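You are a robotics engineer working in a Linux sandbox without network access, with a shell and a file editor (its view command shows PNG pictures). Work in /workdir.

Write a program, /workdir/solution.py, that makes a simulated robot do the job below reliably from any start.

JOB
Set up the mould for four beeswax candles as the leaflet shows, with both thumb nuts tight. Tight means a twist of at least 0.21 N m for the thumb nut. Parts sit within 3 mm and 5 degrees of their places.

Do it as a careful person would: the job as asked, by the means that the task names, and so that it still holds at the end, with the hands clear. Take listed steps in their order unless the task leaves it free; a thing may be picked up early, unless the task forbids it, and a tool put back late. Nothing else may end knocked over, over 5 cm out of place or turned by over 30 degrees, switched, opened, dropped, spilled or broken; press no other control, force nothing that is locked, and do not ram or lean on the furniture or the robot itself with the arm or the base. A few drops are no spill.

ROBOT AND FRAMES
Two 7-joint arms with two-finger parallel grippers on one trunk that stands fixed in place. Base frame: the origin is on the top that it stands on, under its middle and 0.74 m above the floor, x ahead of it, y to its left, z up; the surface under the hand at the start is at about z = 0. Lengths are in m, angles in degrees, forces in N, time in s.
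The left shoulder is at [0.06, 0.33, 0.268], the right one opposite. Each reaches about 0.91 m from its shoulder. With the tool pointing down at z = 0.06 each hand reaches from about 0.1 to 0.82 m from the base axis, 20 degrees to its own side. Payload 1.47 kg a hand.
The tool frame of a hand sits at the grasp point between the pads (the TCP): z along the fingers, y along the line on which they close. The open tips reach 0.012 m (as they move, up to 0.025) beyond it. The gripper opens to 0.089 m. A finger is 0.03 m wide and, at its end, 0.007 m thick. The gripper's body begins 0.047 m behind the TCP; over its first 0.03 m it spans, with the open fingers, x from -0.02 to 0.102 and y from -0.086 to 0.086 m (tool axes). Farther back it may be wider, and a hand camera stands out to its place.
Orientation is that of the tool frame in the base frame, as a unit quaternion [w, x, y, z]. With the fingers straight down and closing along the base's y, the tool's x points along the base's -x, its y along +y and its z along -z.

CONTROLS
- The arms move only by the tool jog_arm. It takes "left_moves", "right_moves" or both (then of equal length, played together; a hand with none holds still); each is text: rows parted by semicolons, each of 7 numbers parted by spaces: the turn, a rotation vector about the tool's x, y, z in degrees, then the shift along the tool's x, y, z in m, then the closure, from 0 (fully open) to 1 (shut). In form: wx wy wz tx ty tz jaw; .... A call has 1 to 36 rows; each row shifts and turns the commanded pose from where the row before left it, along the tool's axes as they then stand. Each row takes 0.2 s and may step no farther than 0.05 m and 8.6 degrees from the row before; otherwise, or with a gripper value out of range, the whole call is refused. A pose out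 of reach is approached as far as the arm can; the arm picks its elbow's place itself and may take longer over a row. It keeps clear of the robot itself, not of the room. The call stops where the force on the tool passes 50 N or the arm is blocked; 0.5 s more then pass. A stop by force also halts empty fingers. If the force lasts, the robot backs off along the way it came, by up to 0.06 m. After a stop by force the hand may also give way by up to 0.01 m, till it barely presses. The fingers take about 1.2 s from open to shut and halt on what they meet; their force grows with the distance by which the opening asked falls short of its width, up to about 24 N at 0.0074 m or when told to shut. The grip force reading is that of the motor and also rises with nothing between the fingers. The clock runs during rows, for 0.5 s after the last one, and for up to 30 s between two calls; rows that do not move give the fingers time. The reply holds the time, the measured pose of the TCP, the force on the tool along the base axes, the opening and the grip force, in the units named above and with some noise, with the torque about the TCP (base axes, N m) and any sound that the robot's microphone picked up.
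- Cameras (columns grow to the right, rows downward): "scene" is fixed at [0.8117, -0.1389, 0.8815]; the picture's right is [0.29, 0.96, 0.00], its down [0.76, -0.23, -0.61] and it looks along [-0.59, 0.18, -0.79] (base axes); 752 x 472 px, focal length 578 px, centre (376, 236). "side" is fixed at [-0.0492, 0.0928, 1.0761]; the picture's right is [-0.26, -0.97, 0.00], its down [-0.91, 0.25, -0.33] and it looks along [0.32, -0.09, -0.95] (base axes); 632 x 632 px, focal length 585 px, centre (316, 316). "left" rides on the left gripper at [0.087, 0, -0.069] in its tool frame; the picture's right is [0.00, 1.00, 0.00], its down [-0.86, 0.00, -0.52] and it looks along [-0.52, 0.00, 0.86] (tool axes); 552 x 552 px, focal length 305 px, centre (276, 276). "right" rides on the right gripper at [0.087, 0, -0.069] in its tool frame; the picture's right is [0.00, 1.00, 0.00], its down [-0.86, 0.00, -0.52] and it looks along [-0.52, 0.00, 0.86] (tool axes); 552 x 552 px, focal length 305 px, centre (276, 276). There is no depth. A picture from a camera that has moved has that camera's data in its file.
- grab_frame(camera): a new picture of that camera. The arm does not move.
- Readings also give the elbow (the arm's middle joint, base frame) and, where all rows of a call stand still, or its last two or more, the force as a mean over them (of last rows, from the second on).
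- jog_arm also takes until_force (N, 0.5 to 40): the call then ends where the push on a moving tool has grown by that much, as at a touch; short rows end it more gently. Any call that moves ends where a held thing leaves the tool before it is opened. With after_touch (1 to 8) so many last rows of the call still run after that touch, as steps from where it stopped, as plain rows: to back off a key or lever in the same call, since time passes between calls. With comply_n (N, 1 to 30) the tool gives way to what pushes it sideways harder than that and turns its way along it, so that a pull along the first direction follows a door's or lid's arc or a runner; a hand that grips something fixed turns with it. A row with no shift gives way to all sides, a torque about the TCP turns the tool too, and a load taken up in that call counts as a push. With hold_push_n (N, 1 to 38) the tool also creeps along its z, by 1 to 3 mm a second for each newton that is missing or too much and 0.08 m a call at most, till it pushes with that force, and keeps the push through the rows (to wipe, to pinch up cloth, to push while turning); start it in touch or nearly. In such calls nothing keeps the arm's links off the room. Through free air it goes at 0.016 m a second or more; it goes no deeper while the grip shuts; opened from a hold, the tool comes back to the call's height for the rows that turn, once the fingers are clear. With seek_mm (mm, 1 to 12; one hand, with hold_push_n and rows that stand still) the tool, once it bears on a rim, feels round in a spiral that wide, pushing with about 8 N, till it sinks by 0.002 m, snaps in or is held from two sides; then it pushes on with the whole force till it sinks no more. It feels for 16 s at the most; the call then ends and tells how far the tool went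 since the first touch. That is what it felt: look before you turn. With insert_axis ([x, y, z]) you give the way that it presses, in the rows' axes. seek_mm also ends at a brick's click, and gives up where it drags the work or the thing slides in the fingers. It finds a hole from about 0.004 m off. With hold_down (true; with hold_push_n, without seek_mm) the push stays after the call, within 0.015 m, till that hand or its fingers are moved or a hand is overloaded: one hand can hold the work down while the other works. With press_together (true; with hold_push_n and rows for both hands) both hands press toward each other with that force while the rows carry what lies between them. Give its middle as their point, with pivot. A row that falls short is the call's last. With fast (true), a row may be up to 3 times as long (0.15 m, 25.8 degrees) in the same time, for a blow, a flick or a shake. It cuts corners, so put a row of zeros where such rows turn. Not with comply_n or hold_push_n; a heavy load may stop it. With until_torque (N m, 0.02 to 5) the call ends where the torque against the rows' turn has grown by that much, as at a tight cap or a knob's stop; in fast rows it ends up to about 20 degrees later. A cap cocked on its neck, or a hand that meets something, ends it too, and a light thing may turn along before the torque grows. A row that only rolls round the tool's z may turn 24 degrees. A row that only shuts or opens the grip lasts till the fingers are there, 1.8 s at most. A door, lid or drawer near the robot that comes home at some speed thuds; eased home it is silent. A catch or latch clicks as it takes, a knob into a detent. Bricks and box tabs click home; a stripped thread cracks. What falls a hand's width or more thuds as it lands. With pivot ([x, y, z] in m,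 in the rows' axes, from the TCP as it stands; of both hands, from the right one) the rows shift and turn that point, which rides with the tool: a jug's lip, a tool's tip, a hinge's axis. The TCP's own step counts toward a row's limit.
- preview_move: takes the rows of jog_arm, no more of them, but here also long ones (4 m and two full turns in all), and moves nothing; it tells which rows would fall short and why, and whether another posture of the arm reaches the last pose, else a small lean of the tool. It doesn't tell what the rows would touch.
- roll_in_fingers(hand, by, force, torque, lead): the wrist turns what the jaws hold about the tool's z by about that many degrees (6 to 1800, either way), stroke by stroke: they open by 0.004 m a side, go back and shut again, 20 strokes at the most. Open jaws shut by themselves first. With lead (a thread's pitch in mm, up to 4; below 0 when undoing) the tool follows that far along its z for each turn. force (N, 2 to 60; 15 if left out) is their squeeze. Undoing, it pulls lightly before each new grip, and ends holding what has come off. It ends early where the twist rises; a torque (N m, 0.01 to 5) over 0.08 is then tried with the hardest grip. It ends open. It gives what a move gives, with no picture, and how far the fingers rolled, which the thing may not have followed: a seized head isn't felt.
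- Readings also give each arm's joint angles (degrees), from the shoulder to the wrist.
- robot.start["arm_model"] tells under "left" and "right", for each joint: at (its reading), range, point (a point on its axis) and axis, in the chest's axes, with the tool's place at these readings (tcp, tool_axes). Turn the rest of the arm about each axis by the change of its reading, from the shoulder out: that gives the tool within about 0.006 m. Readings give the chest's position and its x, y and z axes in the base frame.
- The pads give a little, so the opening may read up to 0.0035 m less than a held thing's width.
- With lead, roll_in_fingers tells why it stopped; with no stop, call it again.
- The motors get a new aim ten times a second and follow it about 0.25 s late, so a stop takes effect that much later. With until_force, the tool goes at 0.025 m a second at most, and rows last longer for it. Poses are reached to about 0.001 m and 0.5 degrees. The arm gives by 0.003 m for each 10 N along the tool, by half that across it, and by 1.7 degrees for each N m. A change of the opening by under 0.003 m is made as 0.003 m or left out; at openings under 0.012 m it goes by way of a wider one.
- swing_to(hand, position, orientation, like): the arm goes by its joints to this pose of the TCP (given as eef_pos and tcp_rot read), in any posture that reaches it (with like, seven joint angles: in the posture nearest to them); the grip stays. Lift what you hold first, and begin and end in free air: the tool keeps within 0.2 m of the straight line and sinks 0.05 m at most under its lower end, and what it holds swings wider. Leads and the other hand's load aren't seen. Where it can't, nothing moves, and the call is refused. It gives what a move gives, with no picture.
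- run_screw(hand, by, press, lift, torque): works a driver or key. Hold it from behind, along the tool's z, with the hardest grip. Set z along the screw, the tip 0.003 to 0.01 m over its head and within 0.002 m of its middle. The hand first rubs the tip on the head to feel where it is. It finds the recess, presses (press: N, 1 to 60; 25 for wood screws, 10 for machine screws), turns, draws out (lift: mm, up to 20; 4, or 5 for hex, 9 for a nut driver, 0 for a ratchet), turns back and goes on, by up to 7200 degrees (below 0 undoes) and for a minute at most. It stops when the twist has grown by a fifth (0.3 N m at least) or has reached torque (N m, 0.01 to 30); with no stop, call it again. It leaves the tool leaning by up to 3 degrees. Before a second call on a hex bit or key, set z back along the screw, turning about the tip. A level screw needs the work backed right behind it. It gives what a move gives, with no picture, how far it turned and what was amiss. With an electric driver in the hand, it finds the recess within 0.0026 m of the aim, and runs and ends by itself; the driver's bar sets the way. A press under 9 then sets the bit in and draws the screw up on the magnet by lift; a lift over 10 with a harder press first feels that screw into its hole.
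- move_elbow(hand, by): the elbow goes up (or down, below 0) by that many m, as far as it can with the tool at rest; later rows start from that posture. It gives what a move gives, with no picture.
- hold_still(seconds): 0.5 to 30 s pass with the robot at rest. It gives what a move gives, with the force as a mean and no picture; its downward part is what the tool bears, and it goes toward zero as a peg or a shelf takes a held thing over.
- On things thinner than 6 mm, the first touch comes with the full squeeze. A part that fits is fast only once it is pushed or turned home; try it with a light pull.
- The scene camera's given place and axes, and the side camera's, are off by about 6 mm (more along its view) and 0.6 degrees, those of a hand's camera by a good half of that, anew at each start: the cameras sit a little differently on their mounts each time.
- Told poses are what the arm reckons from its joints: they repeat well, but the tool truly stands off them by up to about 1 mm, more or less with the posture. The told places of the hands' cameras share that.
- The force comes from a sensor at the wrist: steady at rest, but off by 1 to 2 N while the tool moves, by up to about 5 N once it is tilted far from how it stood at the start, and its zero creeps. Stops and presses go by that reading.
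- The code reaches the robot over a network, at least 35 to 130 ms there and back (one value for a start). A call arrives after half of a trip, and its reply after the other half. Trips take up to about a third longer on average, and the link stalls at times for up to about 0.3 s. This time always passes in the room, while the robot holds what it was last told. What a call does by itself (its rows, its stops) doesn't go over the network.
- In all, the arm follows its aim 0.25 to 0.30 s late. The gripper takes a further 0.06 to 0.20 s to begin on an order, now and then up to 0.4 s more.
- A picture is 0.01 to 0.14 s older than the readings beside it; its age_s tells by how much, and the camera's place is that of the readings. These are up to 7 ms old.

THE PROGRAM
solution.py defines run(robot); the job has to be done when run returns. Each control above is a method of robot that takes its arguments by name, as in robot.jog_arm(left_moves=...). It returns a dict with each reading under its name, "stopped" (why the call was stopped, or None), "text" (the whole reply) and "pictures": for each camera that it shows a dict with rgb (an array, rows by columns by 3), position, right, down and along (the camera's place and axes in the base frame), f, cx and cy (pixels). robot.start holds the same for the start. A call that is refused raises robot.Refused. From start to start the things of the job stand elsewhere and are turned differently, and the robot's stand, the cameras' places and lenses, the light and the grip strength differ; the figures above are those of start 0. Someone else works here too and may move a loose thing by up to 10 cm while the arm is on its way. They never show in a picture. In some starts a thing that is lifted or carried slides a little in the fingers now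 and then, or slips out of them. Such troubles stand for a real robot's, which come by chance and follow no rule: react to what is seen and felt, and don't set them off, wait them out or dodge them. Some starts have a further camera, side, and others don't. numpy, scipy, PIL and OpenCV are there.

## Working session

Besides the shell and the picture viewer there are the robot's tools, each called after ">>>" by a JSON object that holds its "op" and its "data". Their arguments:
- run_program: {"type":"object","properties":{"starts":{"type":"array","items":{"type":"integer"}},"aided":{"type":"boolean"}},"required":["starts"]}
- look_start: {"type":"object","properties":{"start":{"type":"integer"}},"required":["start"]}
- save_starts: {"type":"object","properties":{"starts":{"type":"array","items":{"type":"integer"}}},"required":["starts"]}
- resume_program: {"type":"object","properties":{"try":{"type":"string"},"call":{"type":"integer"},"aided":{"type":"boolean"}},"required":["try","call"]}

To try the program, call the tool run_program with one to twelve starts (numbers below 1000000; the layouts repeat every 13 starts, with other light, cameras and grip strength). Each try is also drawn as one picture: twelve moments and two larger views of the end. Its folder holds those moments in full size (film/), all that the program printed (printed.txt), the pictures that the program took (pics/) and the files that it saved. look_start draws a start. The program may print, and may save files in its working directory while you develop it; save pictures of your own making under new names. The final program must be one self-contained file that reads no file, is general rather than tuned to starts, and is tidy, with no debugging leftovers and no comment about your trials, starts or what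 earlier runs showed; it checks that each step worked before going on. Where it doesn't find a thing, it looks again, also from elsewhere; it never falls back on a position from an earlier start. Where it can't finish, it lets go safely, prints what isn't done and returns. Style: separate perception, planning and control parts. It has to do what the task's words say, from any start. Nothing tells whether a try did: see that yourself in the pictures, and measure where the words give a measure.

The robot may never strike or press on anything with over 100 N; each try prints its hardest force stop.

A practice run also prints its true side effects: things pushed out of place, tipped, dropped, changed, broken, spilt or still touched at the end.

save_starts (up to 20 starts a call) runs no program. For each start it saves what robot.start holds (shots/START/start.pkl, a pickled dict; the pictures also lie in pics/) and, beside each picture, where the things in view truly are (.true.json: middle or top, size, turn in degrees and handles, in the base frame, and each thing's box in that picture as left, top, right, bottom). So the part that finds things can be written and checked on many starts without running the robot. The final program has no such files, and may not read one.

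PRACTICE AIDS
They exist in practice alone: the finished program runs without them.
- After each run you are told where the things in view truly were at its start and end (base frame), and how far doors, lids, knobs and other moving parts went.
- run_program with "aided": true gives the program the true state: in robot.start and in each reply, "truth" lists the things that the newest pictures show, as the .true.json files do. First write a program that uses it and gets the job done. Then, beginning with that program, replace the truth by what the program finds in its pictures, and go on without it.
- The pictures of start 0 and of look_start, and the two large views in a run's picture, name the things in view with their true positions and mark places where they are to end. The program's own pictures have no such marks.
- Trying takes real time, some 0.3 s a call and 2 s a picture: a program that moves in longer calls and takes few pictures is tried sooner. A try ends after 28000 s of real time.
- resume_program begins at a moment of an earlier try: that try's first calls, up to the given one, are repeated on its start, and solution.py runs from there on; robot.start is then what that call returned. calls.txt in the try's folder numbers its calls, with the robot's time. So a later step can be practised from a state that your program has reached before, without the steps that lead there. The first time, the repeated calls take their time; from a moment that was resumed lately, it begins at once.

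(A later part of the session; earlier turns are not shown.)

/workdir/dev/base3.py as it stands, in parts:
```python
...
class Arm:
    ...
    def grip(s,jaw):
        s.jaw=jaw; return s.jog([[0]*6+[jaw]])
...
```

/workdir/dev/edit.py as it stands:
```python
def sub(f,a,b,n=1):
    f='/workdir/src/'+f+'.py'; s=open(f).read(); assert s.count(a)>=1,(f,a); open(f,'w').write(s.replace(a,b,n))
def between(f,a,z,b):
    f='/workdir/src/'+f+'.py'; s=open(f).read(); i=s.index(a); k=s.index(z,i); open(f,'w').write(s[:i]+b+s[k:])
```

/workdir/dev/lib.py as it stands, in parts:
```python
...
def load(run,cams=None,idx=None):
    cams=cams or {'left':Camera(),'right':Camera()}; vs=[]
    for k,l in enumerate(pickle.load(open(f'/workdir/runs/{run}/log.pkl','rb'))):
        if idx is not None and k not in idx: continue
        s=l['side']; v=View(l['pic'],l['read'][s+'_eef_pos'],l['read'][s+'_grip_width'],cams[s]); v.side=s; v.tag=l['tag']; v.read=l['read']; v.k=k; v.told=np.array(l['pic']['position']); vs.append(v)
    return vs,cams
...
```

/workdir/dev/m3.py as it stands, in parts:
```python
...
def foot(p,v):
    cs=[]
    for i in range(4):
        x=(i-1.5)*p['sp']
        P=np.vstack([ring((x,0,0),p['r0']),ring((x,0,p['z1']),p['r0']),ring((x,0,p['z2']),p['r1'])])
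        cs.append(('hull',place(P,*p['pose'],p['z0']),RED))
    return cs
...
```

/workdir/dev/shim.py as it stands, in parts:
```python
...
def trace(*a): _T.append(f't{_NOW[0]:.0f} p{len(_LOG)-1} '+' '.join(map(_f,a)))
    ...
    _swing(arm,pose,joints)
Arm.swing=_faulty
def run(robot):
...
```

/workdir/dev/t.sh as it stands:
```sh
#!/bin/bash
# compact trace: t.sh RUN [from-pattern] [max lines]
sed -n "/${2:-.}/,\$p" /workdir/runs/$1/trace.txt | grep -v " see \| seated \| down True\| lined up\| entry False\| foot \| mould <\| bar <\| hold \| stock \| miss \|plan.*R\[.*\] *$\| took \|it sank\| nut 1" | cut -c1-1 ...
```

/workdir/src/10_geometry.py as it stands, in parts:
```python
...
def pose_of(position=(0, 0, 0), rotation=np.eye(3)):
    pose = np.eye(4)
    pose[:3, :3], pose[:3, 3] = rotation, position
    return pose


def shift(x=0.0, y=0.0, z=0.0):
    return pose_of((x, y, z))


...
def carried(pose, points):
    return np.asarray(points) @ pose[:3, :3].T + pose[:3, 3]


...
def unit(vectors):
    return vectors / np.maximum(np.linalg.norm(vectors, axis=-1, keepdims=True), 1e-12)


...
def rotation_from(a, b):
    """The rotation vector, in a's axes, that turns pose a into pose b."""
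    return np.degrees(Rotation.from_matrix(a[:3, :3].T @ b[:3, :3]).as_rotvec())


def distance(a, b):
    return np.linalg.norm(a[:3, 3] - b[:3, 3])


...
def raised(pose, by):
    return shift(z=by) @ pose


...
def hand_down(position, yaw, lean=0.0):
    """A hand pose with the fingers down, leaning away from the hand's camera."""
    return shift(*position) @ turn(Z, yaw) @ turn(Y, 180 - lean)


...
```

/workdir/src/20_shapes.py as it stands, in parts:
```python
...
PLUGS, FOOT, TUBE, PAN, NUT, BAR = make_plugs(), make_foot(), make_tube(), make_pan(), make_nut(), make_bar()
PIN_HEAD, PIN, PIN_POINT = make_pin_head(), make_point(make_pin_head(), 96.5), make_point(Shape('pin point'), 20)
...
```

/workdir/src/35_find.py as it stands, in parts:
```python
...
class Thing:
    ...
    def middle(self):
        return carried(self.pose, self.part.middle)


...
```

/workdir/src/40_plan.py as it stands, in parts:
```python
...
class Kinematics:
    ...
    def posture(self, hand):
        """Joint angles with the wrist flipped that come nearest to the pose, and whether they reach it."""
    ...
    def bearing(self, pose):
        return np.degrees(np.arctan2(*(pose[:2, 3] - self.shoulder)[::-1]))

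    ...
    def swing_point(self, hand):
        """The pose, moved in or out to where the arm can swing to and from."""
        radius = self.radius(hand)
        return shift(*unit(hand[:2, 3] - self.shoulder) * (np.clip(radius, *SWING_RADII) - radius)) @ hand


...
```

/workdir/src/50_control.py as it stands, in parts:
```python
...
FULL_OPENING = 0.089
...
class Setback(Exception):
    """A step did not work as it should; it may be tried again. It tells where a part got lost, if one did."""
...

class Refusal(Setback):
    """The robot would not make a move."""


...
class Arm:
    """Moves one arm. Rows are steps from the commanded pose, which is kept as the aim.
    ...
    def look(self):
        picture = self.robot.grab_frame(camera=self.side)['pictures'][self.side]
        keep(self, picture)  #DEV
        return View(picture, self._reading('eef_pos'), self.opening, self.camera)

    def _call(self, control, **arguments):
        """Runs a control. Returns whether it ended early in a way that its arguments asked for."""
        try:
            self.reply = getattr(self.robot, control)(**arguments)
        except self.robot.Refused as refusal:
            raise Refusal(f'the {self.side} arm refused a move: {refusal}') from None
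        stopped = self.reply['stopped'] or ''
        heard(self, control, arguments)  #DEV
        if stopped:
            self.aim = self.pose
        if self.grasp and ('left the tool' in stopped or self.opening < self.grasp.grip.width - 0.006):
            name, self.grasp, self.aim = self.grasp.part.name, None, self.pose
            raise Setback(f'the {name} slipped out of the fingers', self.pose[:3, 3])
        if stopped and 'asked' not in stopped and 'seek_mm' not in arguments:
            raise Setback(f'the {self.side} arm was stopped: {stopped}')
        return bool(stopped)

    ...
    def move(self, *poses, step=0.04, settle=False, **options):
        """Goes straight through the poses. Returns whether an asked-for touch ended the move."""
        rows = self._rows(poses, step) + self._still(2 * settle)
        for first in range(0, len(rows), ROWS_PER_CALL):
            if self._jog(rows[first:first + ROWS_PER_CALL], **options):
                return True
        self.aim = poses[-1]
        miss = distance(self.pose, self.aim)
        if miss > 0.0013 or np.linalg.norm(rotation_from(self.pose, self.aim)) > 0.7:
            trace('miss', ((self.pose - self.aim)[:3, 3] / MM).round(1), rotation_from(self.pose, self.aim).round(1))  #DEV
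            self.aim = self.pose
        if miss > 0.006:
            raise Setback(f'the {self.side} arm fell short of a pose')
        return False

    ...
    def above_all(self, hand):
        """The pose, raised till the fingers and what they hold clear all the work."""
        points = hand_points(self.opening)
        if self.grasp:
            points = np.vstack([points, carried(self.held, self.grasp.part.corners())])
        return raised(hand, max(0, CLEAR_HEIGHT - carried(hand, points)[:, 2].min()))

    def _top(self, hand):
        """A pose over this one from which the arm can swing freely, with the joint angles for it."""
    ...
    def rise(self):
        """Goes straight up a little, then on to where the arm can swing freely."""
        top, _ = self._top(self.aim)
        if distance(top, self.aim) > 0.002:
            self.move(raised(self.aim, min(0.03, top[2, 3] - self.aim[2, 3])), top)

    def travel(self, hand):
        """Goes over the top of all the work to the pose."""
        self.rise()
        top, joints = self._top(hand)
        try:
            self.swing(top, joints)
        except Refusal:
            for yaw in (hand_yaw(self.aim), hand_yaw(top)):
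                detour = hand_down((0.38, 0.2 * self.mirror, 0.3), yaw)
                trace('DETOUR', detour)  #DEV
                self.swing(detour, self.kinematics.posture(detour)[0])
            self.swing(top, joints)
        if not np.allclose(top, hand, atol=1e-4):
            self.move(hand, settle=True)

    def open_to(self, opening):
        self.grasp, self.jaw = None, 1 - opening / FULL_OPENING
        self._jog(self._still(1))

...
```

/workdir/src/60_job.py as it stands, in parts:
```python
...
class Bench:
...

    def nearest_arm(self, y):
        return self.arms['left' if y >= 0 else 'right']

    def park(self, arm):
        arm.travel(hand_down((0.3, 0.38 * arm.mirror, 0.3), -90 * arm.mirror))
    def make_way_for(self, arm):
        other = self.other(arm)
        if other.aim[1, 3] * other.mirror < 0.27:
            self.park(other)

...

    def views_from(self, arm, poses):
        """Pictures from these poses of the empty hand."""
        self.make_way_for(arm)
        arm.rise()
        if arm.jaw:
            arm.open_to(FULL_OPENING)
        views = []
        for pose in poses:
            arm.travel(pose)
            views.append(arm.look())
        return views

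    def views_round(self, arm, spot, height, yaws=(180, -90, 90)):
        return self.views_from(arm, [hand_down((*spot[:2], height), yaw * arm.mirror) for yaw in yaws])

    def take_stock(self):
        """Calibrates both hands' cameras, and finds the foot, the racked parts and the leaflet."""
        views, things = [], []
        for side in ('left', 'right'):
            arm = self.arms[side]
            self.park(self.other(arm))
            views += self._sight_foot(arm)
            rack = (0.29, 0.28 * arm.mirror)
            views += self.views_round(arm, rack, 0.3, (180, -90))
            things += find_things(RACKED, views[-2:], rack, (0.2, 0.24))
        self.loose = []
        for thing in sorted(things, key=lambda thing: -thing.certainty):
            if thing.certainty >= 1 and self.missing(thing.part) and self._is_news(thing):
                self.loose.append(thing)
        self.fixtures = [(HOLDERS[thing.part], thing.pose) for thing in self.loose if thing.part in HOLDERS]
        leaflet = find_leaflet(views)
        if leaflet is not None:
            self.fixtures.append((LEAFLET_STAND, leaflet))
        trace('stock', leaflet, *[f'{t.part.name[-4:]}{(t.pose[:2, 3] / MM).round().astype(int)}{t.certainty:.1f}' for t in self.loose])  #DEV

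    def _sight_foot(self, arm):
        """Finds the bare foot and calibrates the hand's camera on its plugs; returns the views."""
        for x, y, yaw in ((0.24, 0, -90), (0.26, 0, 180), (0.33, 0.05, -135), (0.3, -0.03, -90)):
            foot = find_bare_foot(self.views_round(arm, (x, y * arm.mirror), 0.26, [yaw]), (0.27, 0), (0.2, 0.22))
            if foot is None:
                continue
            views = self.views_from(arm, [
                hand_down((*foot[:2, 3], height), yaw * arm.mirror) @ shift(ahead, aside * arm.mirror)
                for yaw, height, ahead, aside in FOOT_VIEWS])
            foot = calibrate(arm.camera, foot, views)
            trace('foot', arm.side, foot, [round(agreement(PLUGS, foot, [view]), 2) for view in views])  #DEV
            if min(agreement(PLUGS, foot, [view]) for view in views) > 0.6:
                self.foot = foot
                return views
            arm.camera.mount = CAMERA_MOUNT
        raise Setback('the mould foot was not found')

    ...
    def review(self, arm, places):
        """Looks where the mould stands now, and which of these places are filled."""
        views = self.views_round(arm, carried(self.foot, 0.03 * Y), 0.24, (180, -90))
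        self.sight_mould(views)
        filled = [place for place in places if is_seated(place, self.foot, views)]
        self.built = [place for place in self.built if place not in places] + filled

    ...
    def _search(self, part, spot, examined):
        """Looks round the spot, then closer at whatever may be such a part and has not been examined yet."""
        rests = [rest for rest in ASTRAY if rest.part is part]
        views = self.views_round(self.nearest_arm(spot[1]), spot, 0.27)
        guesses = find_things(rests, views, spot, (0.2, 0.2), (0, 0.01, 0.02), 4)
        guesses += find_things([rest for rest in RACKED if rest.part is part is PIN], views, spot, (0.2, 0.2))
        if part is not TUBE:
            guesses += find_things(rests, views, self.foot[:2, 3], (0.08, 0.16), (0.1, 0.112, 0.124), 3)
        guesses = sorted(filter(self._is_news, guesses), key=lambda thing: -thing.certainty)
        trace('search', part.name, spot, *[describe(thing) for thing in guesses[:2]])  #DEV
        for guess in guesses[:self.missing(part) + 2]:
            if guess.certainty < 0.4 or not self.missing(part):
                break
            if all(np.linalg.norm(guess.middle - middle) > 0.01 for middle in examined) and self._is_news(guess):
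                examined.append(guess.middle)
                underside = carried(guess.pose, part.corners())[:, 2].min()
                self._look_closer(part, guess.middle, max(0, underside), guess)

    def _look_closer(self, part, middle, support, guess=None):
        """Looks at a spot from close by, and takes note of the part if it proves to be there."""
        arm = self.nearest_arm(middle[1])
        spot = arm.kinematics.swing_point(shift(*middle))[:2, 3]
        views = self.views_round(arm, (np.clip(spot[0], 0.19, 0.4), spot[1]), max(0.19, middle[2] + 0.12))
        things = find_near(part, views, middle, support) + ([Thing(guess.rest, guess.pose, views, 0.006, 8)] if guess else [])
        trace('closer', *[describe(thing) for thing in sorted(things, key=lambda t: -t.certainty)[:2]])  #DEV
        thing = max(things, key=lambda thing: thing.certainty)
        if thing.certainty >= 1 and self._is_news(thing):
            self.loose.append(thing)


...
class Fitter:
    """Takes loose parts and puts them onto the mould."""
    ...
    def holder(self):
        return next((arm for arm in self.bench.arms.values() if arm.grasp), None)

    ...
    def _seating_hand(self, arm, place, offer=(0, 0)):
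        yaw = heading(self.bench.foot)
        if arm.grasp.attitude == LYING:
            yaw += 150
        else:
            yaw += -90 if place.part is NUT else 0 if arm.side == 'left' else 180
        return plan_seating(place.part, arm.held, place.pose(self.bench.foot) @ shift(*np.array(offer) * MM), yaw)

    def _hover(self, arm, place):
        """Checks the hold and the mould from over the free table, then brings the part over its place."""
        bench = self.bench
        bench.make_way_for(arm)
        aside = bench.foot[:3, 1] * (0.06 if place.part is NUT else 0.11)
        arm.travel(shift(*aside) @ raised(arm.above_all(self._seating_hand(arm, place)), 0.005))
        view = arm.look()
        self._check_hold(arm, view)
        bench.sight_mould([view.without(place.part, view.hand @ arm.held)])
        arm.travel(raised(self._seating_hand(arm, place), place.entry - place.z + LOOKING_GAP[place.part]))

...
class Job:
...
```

>>> {"op": "run_program", "data": {"starts": [14,17,20,21,22,23]}}

```text
start 14: the program ran to its end; ended at 853 s after 615 calls; force stops 0; side effects: none; picture: runs/039_start14/film.png
truly, at the start (base frame, m): mould foot middle [0.228, 0.031, 0.063], turned -93.0 degrees; mould tube middle [0.21, -0.184, 0.048], turned -95.0 degrees; wick pin middle [0.361, -0.172, 0.065], turned -95.0 degrees; mould tube middle [0.202, -0.284, 0.048], turned -95.0 degrees; wick pin middle [0.357, -0.222, 0.065], turned -95.0 degrees; mould tube middle [0.289, -0.191, 0.048], turned -95.0 degrees; wick pin middle [0.352, -0.271, 0.065], turned -95.0 degrees; mould tube middle [0.281, -0.29, 0.048], turned -95.0 degrees; wick pin middle [0.349, -0.321, 0.065], turned -95.0 degrees; pouring pan middle [0.338,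 0.341, 0.025], turned -83.0 degrees; wick bar middle [0.267, 0.331, 0.021], turned -83.0 degrees; thumb nut middle [0.201, 0.373, 0.015], turned -83.0 degrees; thumb nut middle [0.214, 0.274, 0.015], turned -83.0 degrees; mould leaflet middle [0.579, 0.012, 0.133], turned -82.0 degrees; mould tube board middle [0.27, -0.239, 0.027], turned -95.0 degrees; mould pan board middle [0.279, 0.333, 0.008], turned -83.0 degrees
truly, at the end (base frame, m): mould foot middle [0.228, 0.031, 0.063], turned -93.0 degrees; mould tube middle [0.226, 0.008, 0.056], turned 130.0 degrees; wick pin middle [0.223, -0.039, 0.085], turned -105.0 degrees; mould tube middle [0.223, -0.04, 0.056], turned 157.0 degrees; wick pin middle [0.225, 0.009, 0.085], turned -103.0 degrees; mould tube middle [0.231, 0.104, 0.056], turned 137.0 degrees; wick pin middle [0.228, 0.057, 0.085], turned -103.0 degrees; mould tube middle [0.229, 0.056, 0.056], turned 163.0 degrees; wick pin middle [0.23, 0.105, 0.085], turned -99.0 degrees; pouring pan middle [0.227, 0.032, 0.104], turned -93.0 degrees; wick bar middle [0.227, 0.032, 0.119], turned -93.0 degrees; thumb nut middle [0.222, -0.083, 0.107], turned -164.0 degrees; thumb nut middle [0.234, 0.145, 0.107], turned -99.0 degrees; yellow t-shirt middle [0.287, -0.485, 0.033], its own corners (two of the hem, then the upper outer ends) [[0.29, -0.551, 0.002], [0.292, -0.495, 0.001], [0.385, -0.457, 0.001], [0.209, -0.543, 0.006]], the middle of its top edge [0.293, -0.403, 0.002], 20% lying open; mould pan board middle [0.279, 0.333, 0.008], turned -83.0 degrees; mould tube board middle [0.27, -0.239, 0.027], turned -95.0 degrees
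The mould is set up.
end t 853.2

start 17: the program ran to its end; ended at 1130 s after 726 calls; force stops 0; side effects: none; picture: runs/039_start17/film.png
truly, at the start (base frame, m): mould foot middle [0.202, 0.024, 0.063], turned -90.0 degrees; mould tube middle [0.207, -0.189, 0.048], turned -86.0 degrees; wick pin middle [0.354, -0.153, 0.065], turned -86.0 degrees; mould tube middle [0.214, -0.288, 0.048], turned -86.0 degrees; wick pin middle [0.358, -0.203, 0.065], turned -86.0 degrees; mould tube middle [0.286, -0.183, 0.048], turned -86.0 degrees; wick pin middle [0.361, -0.252, 0.065], turned -86.0 degrees; mould tube middle [0.294, -0.282, 0.048], turned -86.0 degrees; wick pin middle [0.365, -0.303, 0.065], turned -86.0 degrees; pouring pan middle [0.333, 0.32, 0.025], turned -90.0 degrees; wick bar middle [0.261, 0.32, 0.021], turned -90.0 degrees; thumb nut middle [0.201, 0.37, 0.015], turned -90.0 degrees; thumb nut middle [0.201, 0.27, 0.015], turned -90.0 degrees; mould leaflet middle [0.582, 0.123, 0.133], turned -84.0 degrees; mould pan board middle [0.273, 0.32, 0.008], turned -90.0 degrees; mould tube board middle [0.275, -0.234, 0.027], turned -86.0 degrees
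truly, at the end (base frame, m): mould foot middle [0.203, 0.023, 0.063], turned -90.0 degrees; mould tube middle [0.202, -0.001, 0.056], turned 167.0 degrees; wick pin middle [0.202, -0.05, 0.085], turned -80.0 degrees; mould tube middle [0.202, -0.048, 0.056], turned 167.0 degrees; wick pin middle [0.203, -0.001, 0.085], turned -73.0 degrees; mould tube middle [0.203, 0.096, 0.056], turned 151.0 degrees; wick pin middle [0.203, 0.047, 0.085], turned -76.0 degrees; mould tube middle [0.203, 0.048, 0.056], turned 168.0 degrees; wick pin middle [0.204, 0.094, 0.085], turned -81.0 degrees; pouring pan middle [0.202, 0.022, 0.104], turned -90.0 degrees; wick bar middle [0.203, 0.023, 0.119], turned -90.0 degrees; thumb nut middle [0.202, -0.091, 0.107], turned -131.0 degrees; thumb nut middle [0.203, 0.137, 0.107], turned -97.0 degrees; yellow t-shirt middle [0.287, -0.485, 0.033], its own corners (two of the hem, then the upper outer ends) [[0.29, -0.551, 0.002], [0.292, -0.495, 0.001], [0.385, -0.457, 0.001], [0.209, -0.543, 0.006]], the middle of its top edge [0.293, -0.403, 0.002], 20% lying open; mould pan board middle [0.273, 0.32, 0.008], turned -90.0 degrees; mould tube board middle [0.275, -0.234, 0.027], turned -86.0 degrees
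Setback: the tube slipped out of the fingers.
Setback: the tube slipped out of the fingers.
Setback: the tube slipped out of the fingers.
The mould is set up.
end t 1130.0

start 20: the program ran to its end; ended at 857 s after 648 calls; force stops 0; side effects: none; picture: runs/039_start20/film.png
truly, at the start (base frame, m): mould foot middle [0.217, 0.025, 0.063], turned -87.0 degrees; mould tube middle [0.208, -0.18, 0.048], turned -90.0 degrees; wick pin middle [0.358, -0.156, 0.065], turned -90.0 degrees; mould tube middle [0.208, -0.28, 0.048], turned -90.0 degrees; wick pin middle [0.358, -0.206, 0.065], turned -90.0 degrees; mould tube middle [0.288, -0.18, 0.048], turned -90.0 degrees; wick pin middle [0.357, -0.255, 0.065], turned -90.0 degrees; mould tube middle [0.288, -0.28, 0.048], turned -90.0 degrees; wick pin middle [0.357, -0.306, 0.065], turned -90.0 degrees; pouring pan middle [0.336, 0.333, 0.025], turned -86.0 degrees; wick bar middle [0.264, 0.329, 0.021], turned -86.0 degrees; thumb nut middle [0.201, 0.375, 0.015], turned -86.0 degrees; thumb nut middle [0.207, 0.275, 0.015], turned -86.0 degrees; mould leaflet middle [0.577, -0.032, 0.133], turned -83.0 degrees; mould tube board middle [0.273, -0.23, 0.027], turned -90.0 degrees; mould pan board middle [0.276, 0.33, 0.008], turned -86.0 degrees
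truly, at the end (base frame, m): mould foot middle [0.217, 0.025, 0.063], turned -87.0 degrees; mould tube middle [0.218, 0.002, 0.056], turned 138.0 degrees; wick pin middle [0.22, -0.048, 0.085], turned -87.0 degrees; mould tube middle [0.222, -0.046, 0.056], turned 166.0 degrees; wick pin middle [0.217, 0.001, 0.085], turned -88.0 degrees; mould tube middle [0.213, 0.097, 0.056], turned 150.0 degrees; wick pin middle [0.215, 0.048, 0.085], turned -84.0 degrees; mould tube middle [0.215, 0.05, 0.056], turned 171.0 degrees; wick pin middle [0.212, 0.096, 0.085], turned -86.0 degrees; pouring pan middle [0.217, 0.026, 0.104], turned -86.0 degrees; wick bar middle [0.216, 0.025, 0.119], turned -87.0 degrees; thumb nut middle [0.224, -0.088, 0.107], turned -109.0 degrees; thumb nut middle [0.21, 0.139, 0.107], turned -104.0 degrees; yellow t-shirt middle [0.287, -0.485, 0.033], its own corners (two of the hem, then the upper outer ends) [[0.29, -0.551, 0.002], [0.292, -0.495, 0.001], [0.385, -0.457, 0.001], [0.209, -0.543, 0.006]], the middle of its top edge [0.293, -0.403, 0.002], 20% lying open; mould pan board middle [0.276, 0.33, 0.008], turned -86.0 degrees; mould tube board middle [0.273, -0.231, 0.027], turned -90.0 degrees
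Setback: the pouring pan did not go in.
The mould is set up.
end t 857.2

start 21: the program ran to its end; ended at 851 s after 603 calls; force stops 0; side effects: none; picture: runs/039_start21/film.png
truly, at the start (base frame, m): mould foot middle [0.217, 0.024, 0.063], turned -89.0 degrees; mould tube middle [0.208, -0.18, 0.048], turned -90.0 degrees; wick pin middle [0.358, -0.156, 0.065], turned -90.0 degrees; mould tube middle [0.208, -0.28, 0.048], turned -90.0 degrees; wick pin middle [0.358, -0.206, 0.065], turned -90.0 degrees; mould tube middle [0.288, -0.18, 0.048], turned -90.0 degrees; wick pin middle [0.357, -0.255, 0.065], turned -90.0 degrees; mould tube middle [0.288, -0.28, 0.048], turned -90.0 degrees; wick pin middle [0.357, -0.306, 0.065], turned -90.0 degrees; pouring pan middle [0.34, 0.318, 0.025], turned -89.0 degrees; wick bar middle [0.268, 0.317, 0.021], turned -89.0 degrees; thumb nut middle [0.208, 0.367, 0.015], turned -89.0 degrees; thumb nut middle [0.209, 0.267, 0.015], turned -89.0 degrees; mould pan board middle [0.28, 0.318, 0.008], turned -89.0 degrees; mould leaflet middle [0.582, -0.058, 0.133], turned -82.0 degrees; mould tube board middle [0.273, -0.23, 0.027], turned -90.0 degrees
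truly, at the end (base frame, m): mould foot middle [0.217, 0.024, 0.063], turned -89.0 degrees; mould tube middle [0.217, 0.0, 0.056], turned 135.0 degrees; wick pin middle [0.218, -0.049, 0.085], turned -91.0 degrees; mould tube middle [0.217, -0.048, 0.056], turned 162.0 degrees; wick pin middle [0.217, -0.001, 0.085], turned -89.0 degrees; mould tube middle [0.215, 0.096, 0.056], turned 145.0 degrees; wick pin middle [0.216, 0.047, 0.085], turned -66.0 degrees; mould tube middle [0.216, 0.049, 0.056], turned 166.0 degrees; wick pin middle [0.216, 0.095, 0.085], turned -90.0 degrees; pouring pan middle [0.216, 0.023, 0.104], turned -89.0 degrees; wick bar middle [0.216, 0.023, 0.119], turned -89.0 degrees; thumb nut middle [0.218, -0.09, 0.107], turned -123.0 degrees; thumb nut middle [0.215, 0.138, 0.107], turned -105.0 degrees; yellow t-shirt middle [0.287, -0.485, 0.033], its own corners (two of the hem, then the upper outer ends) [[0.29, -0.551, 0.002], [0.292, -0.495, 0.001], [0.385, -0.457, 0.001], [0.209, -0.543, 0.006]], the middle of its top edge [0.293, -0.403, 0.002], 20% lying open; mould pan board middle [0.28, 0.318, 0.008], turned -89.0 degrees; mould tube board middle [0.272, -0.231, 0.027], turned -90.0 degrees
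Setback: the thumb nut is not seen at its place.
The mould is set up.
end t 850.6

start 22: the program ran to its end; ended at 937 s after 673 calls; force stops 0; side effects: none; picture: runs/039_start22/film.png
truly, at the start (base frame, m): mould foot middle [0.23, 0.023, 0.063], turned -81.0 degrees; mould tube middle [0.208, -0.18, 0.048], turned -90.0 degrees; wick pin middle [0.358, -0.156, 0.065], turned -90.0 degrees; mould tube middle [0.208, -0.28, 0.048], turned -90.0 degrees; wick pin middle [0.358, -0.206, 0.065], turned -90.0 degrees; mould tube middle [0.288, -0.18, 0.048], turned -90.0 degrees; wick pin middle [0.357, -0.255, 0.065], turned -90.0 degrees; mould tube middle [0.288, -0.28, 0.048], turned -90.0 degrees; wick pin middle [0.357, -0.306, 0.065], turned -90.0 degrees; pouring pan middle [0.339, 0.333, 0.025], turned -84.0 degrees; wick bar middle [0.267, 0.325, 0.021], turned -84.0 degrees; thumb nut middle [0.202, 0.369, 0.015], turned -84.0 degrees; thumb nut middle [0.212, 0.27, 0.015], turned -84.0 degrees; mould pan board middle [0.279, 0.327, 0.008], turned -84.0 degrees; mould leaflet middle [0.59, 0.029, 0.133], turned -87.0 degrees; mould tube board middle [0.273, -0.23, 0.027], turned -90.0 degrees
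truly, at the end (base frame, m): mould foot middle [0.23, 0.023, 0.063], turned -81.0 degrees; mould tube middle [0.234, 0.0, 0.056], turned 144.0 degrees; wick pin middle [0.242, -0.046, 0.085], turned -93.0 degrees; mould tube middle [0.242, -0.048, 0.056], turned 171.0 degrees; wick pin middle [0.235, 0.0, 0.085], turned -80.0 degrees; mould tube middle [0.219, 0.095, 0.056], turned 151.0 degrees; wick pin middle [0.226, 0.048, 0.085], turned -80.0 degrees; mould tube middle [0.227, 0.047, 0.056], turned 175.0 degrees; wick pin middle [0.363, 0.052, 0.005], turned 178.0 degrees; pouring pan middle [0.231, 0.024, 0.104], turned -81.0 degrees; wick bar middle [0.231, 0.024, 0.119], turned -81.0 degrees; thumb nut middle [0.248, -0.089, 0.107], turned -115.0 degrees; thumb nut middle [0.212, 0.136, 0.107], turned -89.0 degrees; yellow t-shirt middle [0.287, -0.485, 0.033], its own corners (two of the hem, then the upper outer ends) [[0.29, -0.551, 0.002], [0.292, -0.495, 0.001], [0.385, -0.457, 0.001], [0.209, -0.543, 0.006]], the middle of its top edge [0.293, -0.403, 0.002], 20% lying open; mould pan board middle [0.279, 0.327, 0.008], turned -84.0 degrees; mould tube board middle [0.273, -0.23, 0.027], turned -90.0 degrees
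Setback: the thumb nut slipped out of the fingers.
Setback: the right arm fell short of a pose.
Setback: the right arm fell short of a pose.
Setback: the right arm fell short of a pose.
Setback: the right arm fell short of a pose.
Setback: the right arm fell short of a pose.
Setback: the right arm fell short of a pose.
Setback: the right arm fell short of a pose.
Setback: the right arm fell short of a pose.
Setback: the right arm fell short of a pose.
Setback: the right arm fell short of a pose.
Setback: the right arm fell short of a pose.
Setback: the right arm fell short of a pose.
Setback: the right arm fell short of a pose.
Setback: the right arm fell short of a pose.
Stopped because the right arm fell short of a pose. Not done: hang the wick pins in, check the mould.
end t 937.2

start 23: the program ran to its end; ended at 915 s after 474 calls; force stops 0; side effects: none; picture: runs/039_start23/film.png
truly, at the start (base frame, m): mould foot middle [0.229, 0.02, 0.063], turned -92.0 degrees; mould tube middle [0.208, -0.18, 0.048], turned -90.0 degrees; wick pin middle [0.358, -0.156, 0.065], turned -90.0 degrees; mould tube middle [0.208, -0.28, 0.048], turned -90.0 degrees; wick pin middle [0.358, -0.206, 0.065], turned -90.0 degrees; mould tube middle [0.288, -0.18, 0.048], turned -90.0 degrees; wick pin middle [0.357, -0.255, 0.065], turned -90.0 degrees; mould tube middle [0.288, -0.28, 0.048], turned -90.0 degrees; wick pin middle [0.358, -0.306, 0.065], turned -90.0 degrees; pouring pan middle [0.342, 0.337, 0.025], turned -86.0 degrees; wick bar middle [0.27, 0.332, 0.021], turned -86.0 degrees; thumb nut middle [0.206, 0.377, 0.015], turned -86.0 degrees; thumb nut middle [0.214, 0.277, 0.015], turned -86.0 degrees; mould pan board middle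 [0.282, 0.333, 0.008], turned -86.0 degrees; mould leaflet middle [0.601, 0.128, 0.133], turned -89.0 degrees; mould tube board middle [0.273, -0.23, 0.027], turned -90.0 degrees
truly, at the end (base frame, m): 
Setback: the tube slipped out of the fingers.
Setback: the thumb nut slipped out of the fingers.
Setback: the left arm refused a move: it found no way there; nothing moved.
Setback: the left arm refused a move: it found no way there; nothing moved.
Setback: the left arm refused a move: it found no way there; nothing moved.
Setback: the left arm refused a move: it found no way there; nothing moved.
Setback: the left arm refused a move: it found no way there; nothing moved.
Setback: the left arm refused a move: it found no way there; nothing moved.
Setback: the left arm refused a move: it found no way there; nothing moved.
Setback: the left arm refused a move: it found no way there; nothing moved.
Setback: the left arm refused a move: it found no way there; nothing moved.
Setback: the left arm refused a move: it found no way there; nothing moved.
Setback: the left arm refused a move: it found no way there; nothing moved.
Setback: the left arm refused a move: it found no way there; nothing moved.
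Setback: the left arm refused a move: it found no way there; nothing moved.
Stopped because the left arm refused a move: it found no way there; nothing moved. Not done: put the thumb nuts on, tighten the thumb nuts, lay the wick bar on, hang the wick pins in, check the mould.
end t 914.6
```

```bash
cd /workdir; dev/t.sh 039_start22 "CK 13" 30; echo; grep -n "slipped" -B3 -A14 runs/039_start22/trace.txt | grep -v " see \| seated" | cut -c1-170 | head -24
```

```text
t826 p80 CK 13 10
t857 p85 CK 14 11
t874 p87 REACH right <322.5 105.3 286.6|137.0 -116.7 -0.2>
t874 p87 SETBACK the right arm fell short of a pose
t877 p87 REACH right <322.3 105.1 286.9|-137.2 116.3 0.2>
t877 p87 SETBACK the right arm fell short of a pose
t880 p87 REACH right <322.8 104.7 287.4|137.3 -116.2 0.0>
t880 p87 SETBACK the right arm fell short of a pose
t884 p87 REACH right <322.9 104.9 286.6|137.4 -116.3 0.0>
t884 p87 SETBACK the right arm fell short of a pose
t887 p87 REACH right <322.6 105.2 287.1|-137.3 116.2 0.2>
t887 p87 SETBACK the right arm fell short of a pose
t890 p87 REACH right <322.9 104.6 287.1|-137.3 116.2 -0.2>
t890 p87 SETBACK the right arm fell short of a pose
t893 p87 REACH right <322.8 105.0 286.6|-136.9 116.5 -0.2>
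t893 p87 SETBACK the right arm fell short of a pose
t896 p87 REACH right <322.8 105.0 286.8|-137.1 116.3 -0.0>
t896 p87 SETBACK the right arm fell short of a pose
t899 p87 REACH right <323.1 105.1 286.8|-137.0 116.4 -0.0>
t899 p87 SETBACK the right arm fell short of a pose
t902 p87 REACH right <322.0 105.1 286.8|137.3 -116.4 -0.2>
t902 p87 SETBACK the right arm fell short of a pose
t905 p87 REACH right <323.2 105.0 286.8|-137.2 116.3 -0.0>
t905 p87 SETBACK the right arm fell short of a pose
t908 p87 REACH right <322.7 104.9 286.8|-137.2 116.3 -0.0>
t908 p87 SETBACK the right arm fell short of a pose
t911 p87 REACH right <322.9 105.1 286.7|-137.2 116.3 -0.0>
t911 p87 SETBACK the right arm fell short of a pose
t914 p87 REACH right <322.3 105.1 287.1|137.3 -116.4 0.2>
t914 p87 SETBACK the right arm fell short of a pose

68-t262 p42 took thumb nut left <214.6 268.9 35.4|-175.9 33.1 7.9> 26 28.0
69-t263 p42 STOP left <242.6 257.2 144.2|-175.9 33.1 7.9> stopped in row 4 (left hand): the held thing left the tool; the commanded pose is now the measured one
70:t263 p42 SETBACK the thumb nut slipped out of the fingers
71-t271 p44 mould <0.1 -0.2 0.0|0.0 0.0 0.3> 0.84
74-t271 p44 CK 6 5
75-t287 p47 search thumb nut [0.25 0.25]  nut:upr[213 269  16]t1e1.14h0.9  nut:lyi[396 239  10]t98e0.14h0.3
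76-t312 p50 closer  nut:upr[213 270  15]t1e1.16h1.0  nut:upr[213 270  15]t3e1.16h1.0
77-t312 p50 plan  nut:upr[213 270  15]t1e1.16h1.0 [left 0.027 0.0015 0 174 5 False]
80-t332 p52 took thumb nut left <217.7 269.2 37.0|-178.8 10.4 9.3> 27.6 27.5
81-t335 p53 hold <0.1 0.4 0.1|0.0 0.3 0.0> 1.32
82-t335 p53 mould <0.3 0.1 0.0|0.0 0.0 0.1> 0.88
83-t338 p54 hold <0.2 0.0 -0.1|0.0 -0.2 0.0> 1.28
84-t338 p54 mould <0.0 0.0 0.0|0.0 0.0 -0.2> 0.9
```

```bash
cd /workdir && dev/t.sh 039_start23 "." 60
```

```text
t75 p15 CK 0 0
t124 p20 CK 1 1
t142 p22 STOP right <303.3 -255.6 241.4|179.9 5.6 0.0> stopped (right hand): the held thing left the tool; the commanded pose is now the measured one
t142 p22 SOUND heard thud
t142 p22 SETBACK the tube slipped out of the fingers
t150 p24 CK 2 1
t160 p27 search tube [ 0.31 -0.26] tube:lyi[ 320 -214   27]t90e0.92h1.0 tube:lyi[314 -89  35]t76e0.43h1.0
t180 p30 closer tube:lyi[ 320 -214   27]t90e0.96h1.0 tube:lyi[ 320 -214   27]t90e0.96h1.0
t180 p30 plan tube:lyi[ 320 -214   27]t90e0.96h1.0 [right 0.04 0.014 0.04 0 -45 False]
t222 p35 closer tube:lyi[366  75  19]t90e1.09h1.0 tube:upr[364  69  40]t11e0.33h1.0
t222 p35 plan tube:lyi[366  75  19]t90e1.09h1.0 [left 0.04 0.006 0.05 0 25 True]
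t267 p40 closer tube:upr[364  15  40]t0e1.13h1.0 tube:lyi[361  34  33]t97e0.31h1.0
t267 p40 plan tube:upr[364  15  40]t0e1.13h1.0 [left 0.04 0.046 0 134 0 False]
t306 p45 CK 3 2
t341 p50 CK 4 3
t372 p55 CK 5 4
t402 p60 CK 6 5
t418 p62 STOP left <262.9 260.5 193.0|-176.6 29.6 7.7> stopped in row 5 (left hand): the held thing left the tool; the commanded pose is now the measured one
t418 p62 SOUND heard thud
t418 p62 SETBACK the thumb nut slipped out of the fingers
t425 p64 CK 7 5
t441 p67 search thumb nut [0.25 0.25]  nut:fli[149 186   7]t177e0.92h0.9  nut:lyi[388 247  27]t107e0.14h0.2
t458 p68 DETOUR <380.0 200.0 300.0|-180.0 0.0 0.0>
t461 p68 DETOUR <380.0 200.0 300.0|127.3 127.3 -0.0>
t463 p68 SETBACK the left arm refused a move: it found no way there; nothing moved
t468 p70 CK 8 5
t478 p73 search thumb nut [0.27 0.27]  nut:fli[149 186   6]t178e0.94h0.9  nut:upr[286 410  12]t13e0.30h0.2
t494 p74 DETOUR <380.0 200.0 300.0|-180.0 0.0 0.0>
t496 p74 DETOUR <380.0 200.0 300.0|127.3 127.3 -0.0>
t499 p74 SETBACK the left arm refused a move: it found no way there; nothing moved
t504 p76 CK 9 5
t514 p79 search thumb nut [0.27 0.27]  nut:fli[149 186   6]t178e0.92h0.9  nut:fli[302 222   6]t163e0.34h0.1
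t529 p80 DETOUR <380.0 200.0 300.0|-180.0 0.0 0.0>
t531 p80 DETOUR <380.0 200.0 300.0|127.3 127.3 -0.0>
t534 p80 SETBACK the left arm refused a move: it found no way there; nothing moved
t538 p82 CK 10 5
t555 p85 search thumb nut [0.26 0.27]  nut:fli[149 186   6]t179e0.94h0.9  nut:fli[281 431  12]t159e0.19h0.2
t572 p86 DETOUR <380.0 200.0 300.0|-180.0 0.0 0.0>
t574 p86 DETOUR <380.0 200.0 300.0|127.3 127.3 -0.0>
t576 p86 SETBACK the left arm refused a move: it found no way there; nothing moved
t581 p88 CK 11 5
t591 p91 search thumb nut [0.27 0.25]  nut:fli[149 186   7]t178e0.94h0.9  nut:lyi[282 431  21]t104e0.19h0.2
t608 p92 DETOUR <380.0 200.0 300.0|-180.0 0.0 0.0>
t610 p92 DETOUR <380.0 200.0 300.0|127.3 127.3 -0.0>
t612 p92 SETBACK the left arm refused a move: it found no way there; nothing moved
t617 p94 CK 12 5
t628 p97 search thumb nut [0.27 0.25]  nut:fli[149 186   7]t178e0.95h0.9  nut:upr[285 428  23]t17e0.31h0.1
t644 p98 DETOUR <380.0 200.0 300.0|-180.0 0.0 0.0>
t646 p98 DETOUR <380.0 200.0 300.0|127.3 127.3 -0.0>
t648 p98 SETBACK the left arm refused a move: it found no way there; nothing moved
t653 p100 CK 13 5
t663 p103 search thumb nut [0.27 0.25]  nut:fli[149 186   6]t178e0.94h0.9  nut:fli[302 220  14]t170e0.37h0.1
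t680 p104 DETOUR <380.0 200.0 300.0|-180.0 0.0 0.0>
t682 p104 DETOUR <380.0 200.0 300.0|127.3 127.3 -0.0>
t684 p104 SETBACK the left arm refused a move: it found no way there; nothing moved
t689 p106 CK 14 5
t699 p109 search thumb nut [0.27 0.26]  nut:fli[149 186   7]t178e0.94h0.9  nut:upr[233  25 111]t3e0.37h0.1
t715 p110 DETOUR <380.0 200.0 300.0|-180.0 0.0 0.0>
t717 p110 DETOUR <380.0 200.0 300.0|127.3 127.3 -0.0>
t720 p110 SETBACK the left arm refused a move: it found no way there; nothing moved
```

```bash
cd /workdir && dev/t.sh 039_start17 "." 26; echo; sed -n '/took pouring/,/CK 5/p' runs/039_start20/trace.txt | cut -c1-110 | head -48;  grep -B8 -A8 "not seen" runs/039_start21/trace.txt | cut -c1-120
```

```text
t75 p15 CK 0 0
t124 p20 CK 1 1
t156 p25 CK 2 2
t179 p27 STOP right <308.2 -7.0 237.7|132.1 -121.9 0.2> stopped (right hand): the held thing left the tool; the commanded pose is now the measured one
t179 p27 SOUND heard thud
t179 p27 SETBACK the tube slipped out of the fingers
t186 p29 CK 3 2
t196 p32 search tube [ 0.31 -0.01] tube:upr[350 -36  40]t0e0.97h1.0 tube:lyi[356  58  26]t85e0.37h1.0
t216 p35 closer tube:upr[350 -36  40]t0e1.02h1.0 tube:upr[350 -36  40]t0e1.02h1.0
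t216 p35 plan tube:upr[350 -36  40]t0e1.02h1.0 [right 0.04 0.046 0 225 0 False]
t241 p37 STOP right <349.7 -36.2 235.5|-165.9 -69.5 -0.2> stopped in row 5 (right hand): the held thing left the tool; the commanded pose is now the measured one
t241 p37 SOUND heard thud
t241 p37 SETBACK the tube slipped out of the fingers
t248 p39 CK 4 2
t258 p42 search tube [ 0.34 -0.05] tube:lyi[361 154  17]t92e0.76h1.0 tube:lyi[507 -29  43]t98e0.50h1.0
t279 p45 closer tube:lyi[360 164  20]t90e1.06h1.0 tube:lyi[361 159  22]t89e0.64h1.0
t279 p45 plan tube:lyi[360 164  20]t90e1.06h1.0 [left 0.04 0.006 0.065 0 20 True]
t329 p50 closer tube:upr[337  22  41]t0e1.01h1.0 tube:lyi[358  42  23]t96e0.15h1.0
t329 p50 plan tube:upr[337  22  41]t0e1.01h1.0 [left 0.04 0.046 0 132 0 False]
t354 p52 STOP left <336.2 23.0 233.1|-163.4 73.0 0.5> stopped in row 5 (left hand): the held thing left the tool; the commanded pose is now the measured one
t354 p52 SOUND heard thud
t354 p52 SETBACK the tube slipped out of the fingers
t361 p54 CK 5 2
t371 p57 search tube [0.35 0.04] tube:lyi[299 -33  18]t91e0.85h1.0 tube:lyi[508 -28  43]t88e0.63h1.0
t394 p60 closer tube:lyi[298 -33  20]t90e0.79h1.0 tube:lyi[298 -33  20]t90e0.79h1.0
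t394 p60 plan tube:lyi[298 -33  20]t90e0.79h1.0 [left 0.04 0.006 0.05 0 25 True]

t231 p37 took pouring pan left <336.4 333.0 33.3|122.7 131.5 0.2> 54 22.4
t236 p38 hold <-0.2 -0.3 -0.4|0.1 -0.0 -0.0> 0.92
t236 p38 mould <0.5 -0.6 0.0|0.0 0.0 0.9> 0.83
t238 p39 hold <-0.5 0.1 -0.9|0.2 0.4 -0.0> 0.87
t240 p39 lined up <-0.7 0.6 33.4|-0.1 0.1 0.0>
t242 p39 entry True <-0.4 0.4 -1.3|-0.1 0.1 0.0>
t243 p40 hold <0.0 0.0 0.0|0.1 -0.2 0.0> 0.92
t245 p40 lined up <-0.1 -0.6 32.8|0.0 -0.1 0.0>
t246 p40 entry True <-0.0 -0.6 -0.5|0.0 -0.1 0.0>
t247 p41 hold <-0.0 -0.0 0.0|0.1 0.2 -0.0> 0.91
t249 p41 lined up <-0.5 0.7 33.5|0.1 0.1 0.0>
t251 p41 entry True <-0.2 0.7 -0.9|0.1 0.1 0.0>
t252 p42 hold <0.0 0.0 0.0|0.1 -0.0 0.0> 0.91
t253 p43 hold <-0.0 -0.0 -0.0|0.0 -0.0 0.0> 0.9
t255 p43 lined up <0.4 0.1 33.4|0.1 0.0 -0.4>
t257 p43 entry True <0.6 0.3 -0.6|0.1 0.0 -0.4>
t258 p44 hold <-0.0 -0.0 -0.1|0.0 0.1 0.1> 0.91
t260 p44 lined up <-0.7 -0.1 33.4|-0.0 -0.3 0.2>
t261 p44 entry True <-0.6 -0.7 -0.9|-0.2 -0.0 0.0>
t262 p45 hold <-0.0 -0.1 0.4|0.3 0.8 -0.0> 0.92
t264 p46 hold <0.0 -0.0 0.0|0.2 0.0 0.0> 0.92
t266 p46 lined up <0.2 -0.9 32.7|-0.1 -0.1 0.2>
t267 p46 entry True <0.1 -0.5 -1.2|-0.1 -0.1 0.2>
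t268 p46 SETBACK the pouring pan did not go in
t270 p47 hold <-0.0 -0.0 0.0|0.1 -0.3 0.0> 0.92
t270 p47 mould <-0.0 0.3 0.0|0.0 0.0 -0.1> 0.83
t273 p48 hold <0.0 0.0 0.0|0.2 0.0 0.0> 0.92
t275 p48 lined up <0.2 0.2 32.8|0.3 0.1 0.1>
t277 p48 entry True <0.3 0.1 -1.8|0.2 0.2 -0.1>
t278 p49 hold <0.0 -0.0 -0.0|0.1 -0.1 -0.0> 0.93
t280 p49 lined up <-0.0 -0.2 33.2|-0.4 -0.2 -0.1>
t281 p49 entry False <0.3 -0.4 -5.5|-0.4 -0.2 -0.1>
t283 p49 down True -0.1 [-0.2 -0.3 -2.1]
t286 p50 seated pouring pan <-0.1 -0.0 -1.7|0.0 0.0 -0.2> 0.91 0.77
t286 p50 CK 5 5
t272 p44 hold <0.3 0.1 -0.2|-0.0 -0.0 0.0> 1.16
t272 p44 mould <1.1 0.7 0.0|0.0 0.0 -0.6> 0.74
t274 p45 hold <0.2 0.0 -0.2|-0.0 -0.0 0.0> 1.13
t274 p45 mould <-0.2 -1.1 0.0|0.0 0.0 0.5> 0.77
t276 p45 lined up <-0.1 -0.2 21.2|0.1 -0.1 0.0>
t277 p45 entry False <-0.2 -0.2 -5.9|0.1 0.1 0.0>
t279 p45 down True -0.8 [0.3 0.6 0.5]
t282 p46 seated thumb nut <-0.1 0.0 0.5|0.0 0.0 -0.0> 0.46 0.67
t282 p46 SETBACK the thumb nut is not seen at its place
t288 p48 mould <-0.6 0.1 0.0|0.0 0.0 -0.1> 0.79
t288 p48 seated thumb nut <-0.4 0.4 -1.0|0.0 0.0 -0.0> 0.84 0.78
t288 p48 seated thumb nut <0.1 0.0 1.4|0.0 0.0 -0.0> -0.02 0.04
t288 p48 CK 6 6
t288 p48 plan  nut:uprR[207 367  15]t0e0.98h1.0 [left 0.027 0.0015 0 194 8 False]
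t296 p49 see <0.5 -0.6 0.0|0.0 0.0 0.0> 0.95 0.79 0.95
t298 p50 see <0.1 0.0 0.0|0.0 0.0 0.0> 0.96 0.54 1
t301 p50 took thumb nut left <211.3 367.1 35.1|177.2 21.8 -12.5> 26 28.1
```

```bash
cd /workdir && python3 - <<'E'
exec(open('/workdir/dev/edit.py').read())
between('60_job','    def views_from(self','    def take_stock','''    def views_from(self, arm, poses):
        """Pictures from these poses of the empty hand; one that is out of reach is left out."""
        self.make_way_for(arm)
        arm.rise()
        if arm.jaw:
            arm.open_to(FULL_OPENING)
        views = []
        for pose in poses:
            try:
                arm.travel(pose)
                views.append(arm.look())
            except OutOfReach as reason:
                trace('NO VIEW', pose, reason)  #DEV
                if not views and pose is poses[-1]:
                    raise
        return views

    def views_over(self, arm, spot, height, yaws):
        return self.views_from(arm, [hand_down((*spot[:2], height), yaw * arm.mirror) for yaw in yaws])

    def views_round(self, spot, height):
        """Pictures from three sides, taken as near to the spot as the nearer hand swings freely."""
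        arm = self.arms['left' if spot[1] >= 0 else 'right']
        over = arm.kinematics.swing_point(shift(np.clip(spot[0], 0.19, 0.4), np.clip(spot[1], -0.45, 0.45), height))
        outward = arm.kinematics.bearing(over) + 180
        return self.views_from(arm, [hand_down(over[:3, 3], outward + yaw) for yaw in (-90, 0, 90)])

''')
sub('60_job','''    def nearest_arm(self, y):
        return self.arms['left' if y >= 0 else 'right']

''','')
sub('60_job',"self.views_round(arm, rack, 0.3, (180, -90))","self.views_over(arm, rack, 0.3, (180, -90))")
sub('60_job',"self.views_round(arm, (x, y * arm.mirror), 0.26, [yaw])","self.views_over(arm, (x, y * arm.mirror), 0.26, [yaw])")
sub('60_job',"self.views_round(arm, carried(self.foot, 0.03 * Y), 0.24, (180, -90))","self.views_over(arm, carried(self.foot, 0.03 * Y), 0.24, (180, -90))")
sub('60_job',"views = self.views_round(self.nearest_arm(spot[1]), spot, 0.27)","views = self.views_round(spot, 0.27)")
sub('60_job','''        arm = self.nearest_arm(middle[1])
        spot = arm.kinematics.swing_point(shift(*middle))[:2, 3]
        views = self.views_round(arm, (np.clip(spot[0], 0.19, 0.4), spot[1]), max(0.19, middle[2] + 0.12))
''','''        views = self.views_round(middle, max(0.19, middle[2] + 0.12))
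''')
sub('60_job',"        arm.travel(shift(*aside) @ raised(arm.above_all(self._seating_hand(arm, place)), 0.005))\n",
 "        over = raised(arm.above_all(self._seating_hand(arm, place)), 0.005)\n        arm.travel(arm.kinematics.swing_point(shift(*aside) @ over))\n")
sub('50_control','''class Refusal(Setback):
    """The robot would not make a move."""''','''class OutOfReach(Setback):
    """The arm would not or could not get to a pose."""''')
sub('50_control',"raise Refusal(f'the","raise OutOfReach(f'the")
sub('50_control',"except Refusal:","except OutOfReach:")
sub('50_control',"raise Setback(f'the {self.side} arm fell short of a pose')","raise OutOfReach(f'the {self.side} arm fell short of a pose')")
E
grep -n "Refusal\|nearest_arm" src/*.py dev/shim.py; python3 - <<'E'
import pickle
c=pickle.load(open('/workdir/runs/039_start23/ck.pkl','rb'))[0]
m=c['start']['arm_model']['left']; print(m['range'])
E
cat runs/039_start23/calls.txt | sed -n 230,236p | cut -c1-200
```

```text
[[-175.0, 175.0], [-116.0, 118.0], [-175.0, 175.0], [-3.0, 181.0], [-175.0, 175.0], [-95.0, 178.0], [-175.0, 175.0]]
230 405.0 s jog_arm
231 406.0 s jog_arm
232 409.4 s swing_to
233 411.3 s jog_arm
234 411.4 s grab_frame
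235 412.3 s jog_arm
236 414.1 s jog_arm
```

```bash
cd /workdir && cat > dev/chaos.py <<'E'
_RATES=globals().get('RATES',dict(tube=0.25,pan=0.55,nut=0.35,bar=0.55,pin=0.25)); _PLAN={}; _RNG=[]
_rise0,_swing0,_take0=Arm.rise,Arm.swing,Fitter._take
def _drop(arm,to):
    g=arm.grasp; arm.grasp=None; _PLAN.clear(); arm.jaw=1-min(0.089,g.grip.width+0.012)/0.089
    try: arm.move(to,step=0.03)
    except Setback: pass
    trace('INJECTED',g.part.name,arm.aim)
    raise Setback(f'the {g.part.name} slipped out of the fingers (injected)',arm.aim[:3,3])
def _take1(self,grasp):
    if not _RNG: _RNG.append(np.random.default_rng(int(abs(self.bench.foot[0,3])*1e7)%100000+globals().get('SEED',0)))
    rng=_RNG[0]; _PLAN.clear()
    if rng.random()<(_RATES.get(grasp.part.name.split()[-1],0) if grasp.thing.rest.racked else 0.1):
        _PLAN.update({'lift':rng.uniform(0.3,1)} if rng.random()<0.5 else {'swing':rng.uniform(0.05,0.9)})
    return _take0(self,grasp)
def _rise1(arm):
    if arm.grasp and 'lift' in _PLAN:
        top,_=arm._top(arm.aim); a=arm.aim; f=_PLAN['lift']; low=raised(a,0.03)
        m=pose_of(low[:3,3]*(1-f)+f*top[:3,3],a[:3,:3]); arm.move(low,m); _drop(arm,raised(m,0.02))
    _rise0(arm)
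def _swing1(arm,pose,joints):
    if arm.grasp and 'swing' in _PLAN and distance(pose,arm.aim)>0.1:
        a=arm.aim; f=_PLAN['swing']; m=pose_of(a[:3,3]*(1-f)+f*pose[:3,3],a[:3,:3]@Rotation.from_rotvec(np.radians(rotation_from(a,pose))*f).as_matrix())
        m=arm.kinematics.swing_point(m); _swing0(arm,m,arm.kinematics.posture(m)[0]); _drop(arm,shift(*(0.05*unit(pose[:3,3]-a[:3,3])))@m)
    _swing0(arm,pose,joints)
Arm.rise,Arm.swing,Fitter._take=_rise1,_swing1,_take1
_fill0=Job.fill
def _fill1(j,places):
    for _ in range(3):
        try: return _fill0(j,places)
        except Unfinished as u:
            trace('GAVE UP',u); print('GAVE UP',u)
            if places[0].part not in(TUBE,PIN) or j.fitter.holder(): raise
            j.bench.built.append([p for p in places if p not in j.bench.built][0]); places=[p for p in places if p not in j.bench.built]
            if not places: return
Job.fill=_fill1
Job.check=lambda j: None
E
sed -i 's/^Arm.swing=_faulty/if _FAULTS: Arm.swing=_faulty/' dev/shim.py
cat > dev/quiet.py <<'E'
def print(*a):
    import builtins
    if not str(a[0]).startswith('Setback'): builtins.print(*a)
E
cat dev/build.sh; dev/build.sh dev/chaos.py dev/quiet.py
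```

```text
#!/bin/bash
# build.sh [final | extra files]
cd /workdir
if [ "$1" = final ]; then cat src/*.py | grep -v '#DEV' | sed -e :a -e '/^\n*$/{$d;N;ba' -e '}' > solution.py
else cat src/*.py "$@" dev/shim.py > solution.py; fi
python3 -c "import solution" && echo built $(wc -l < solution.py)
built 1841
```

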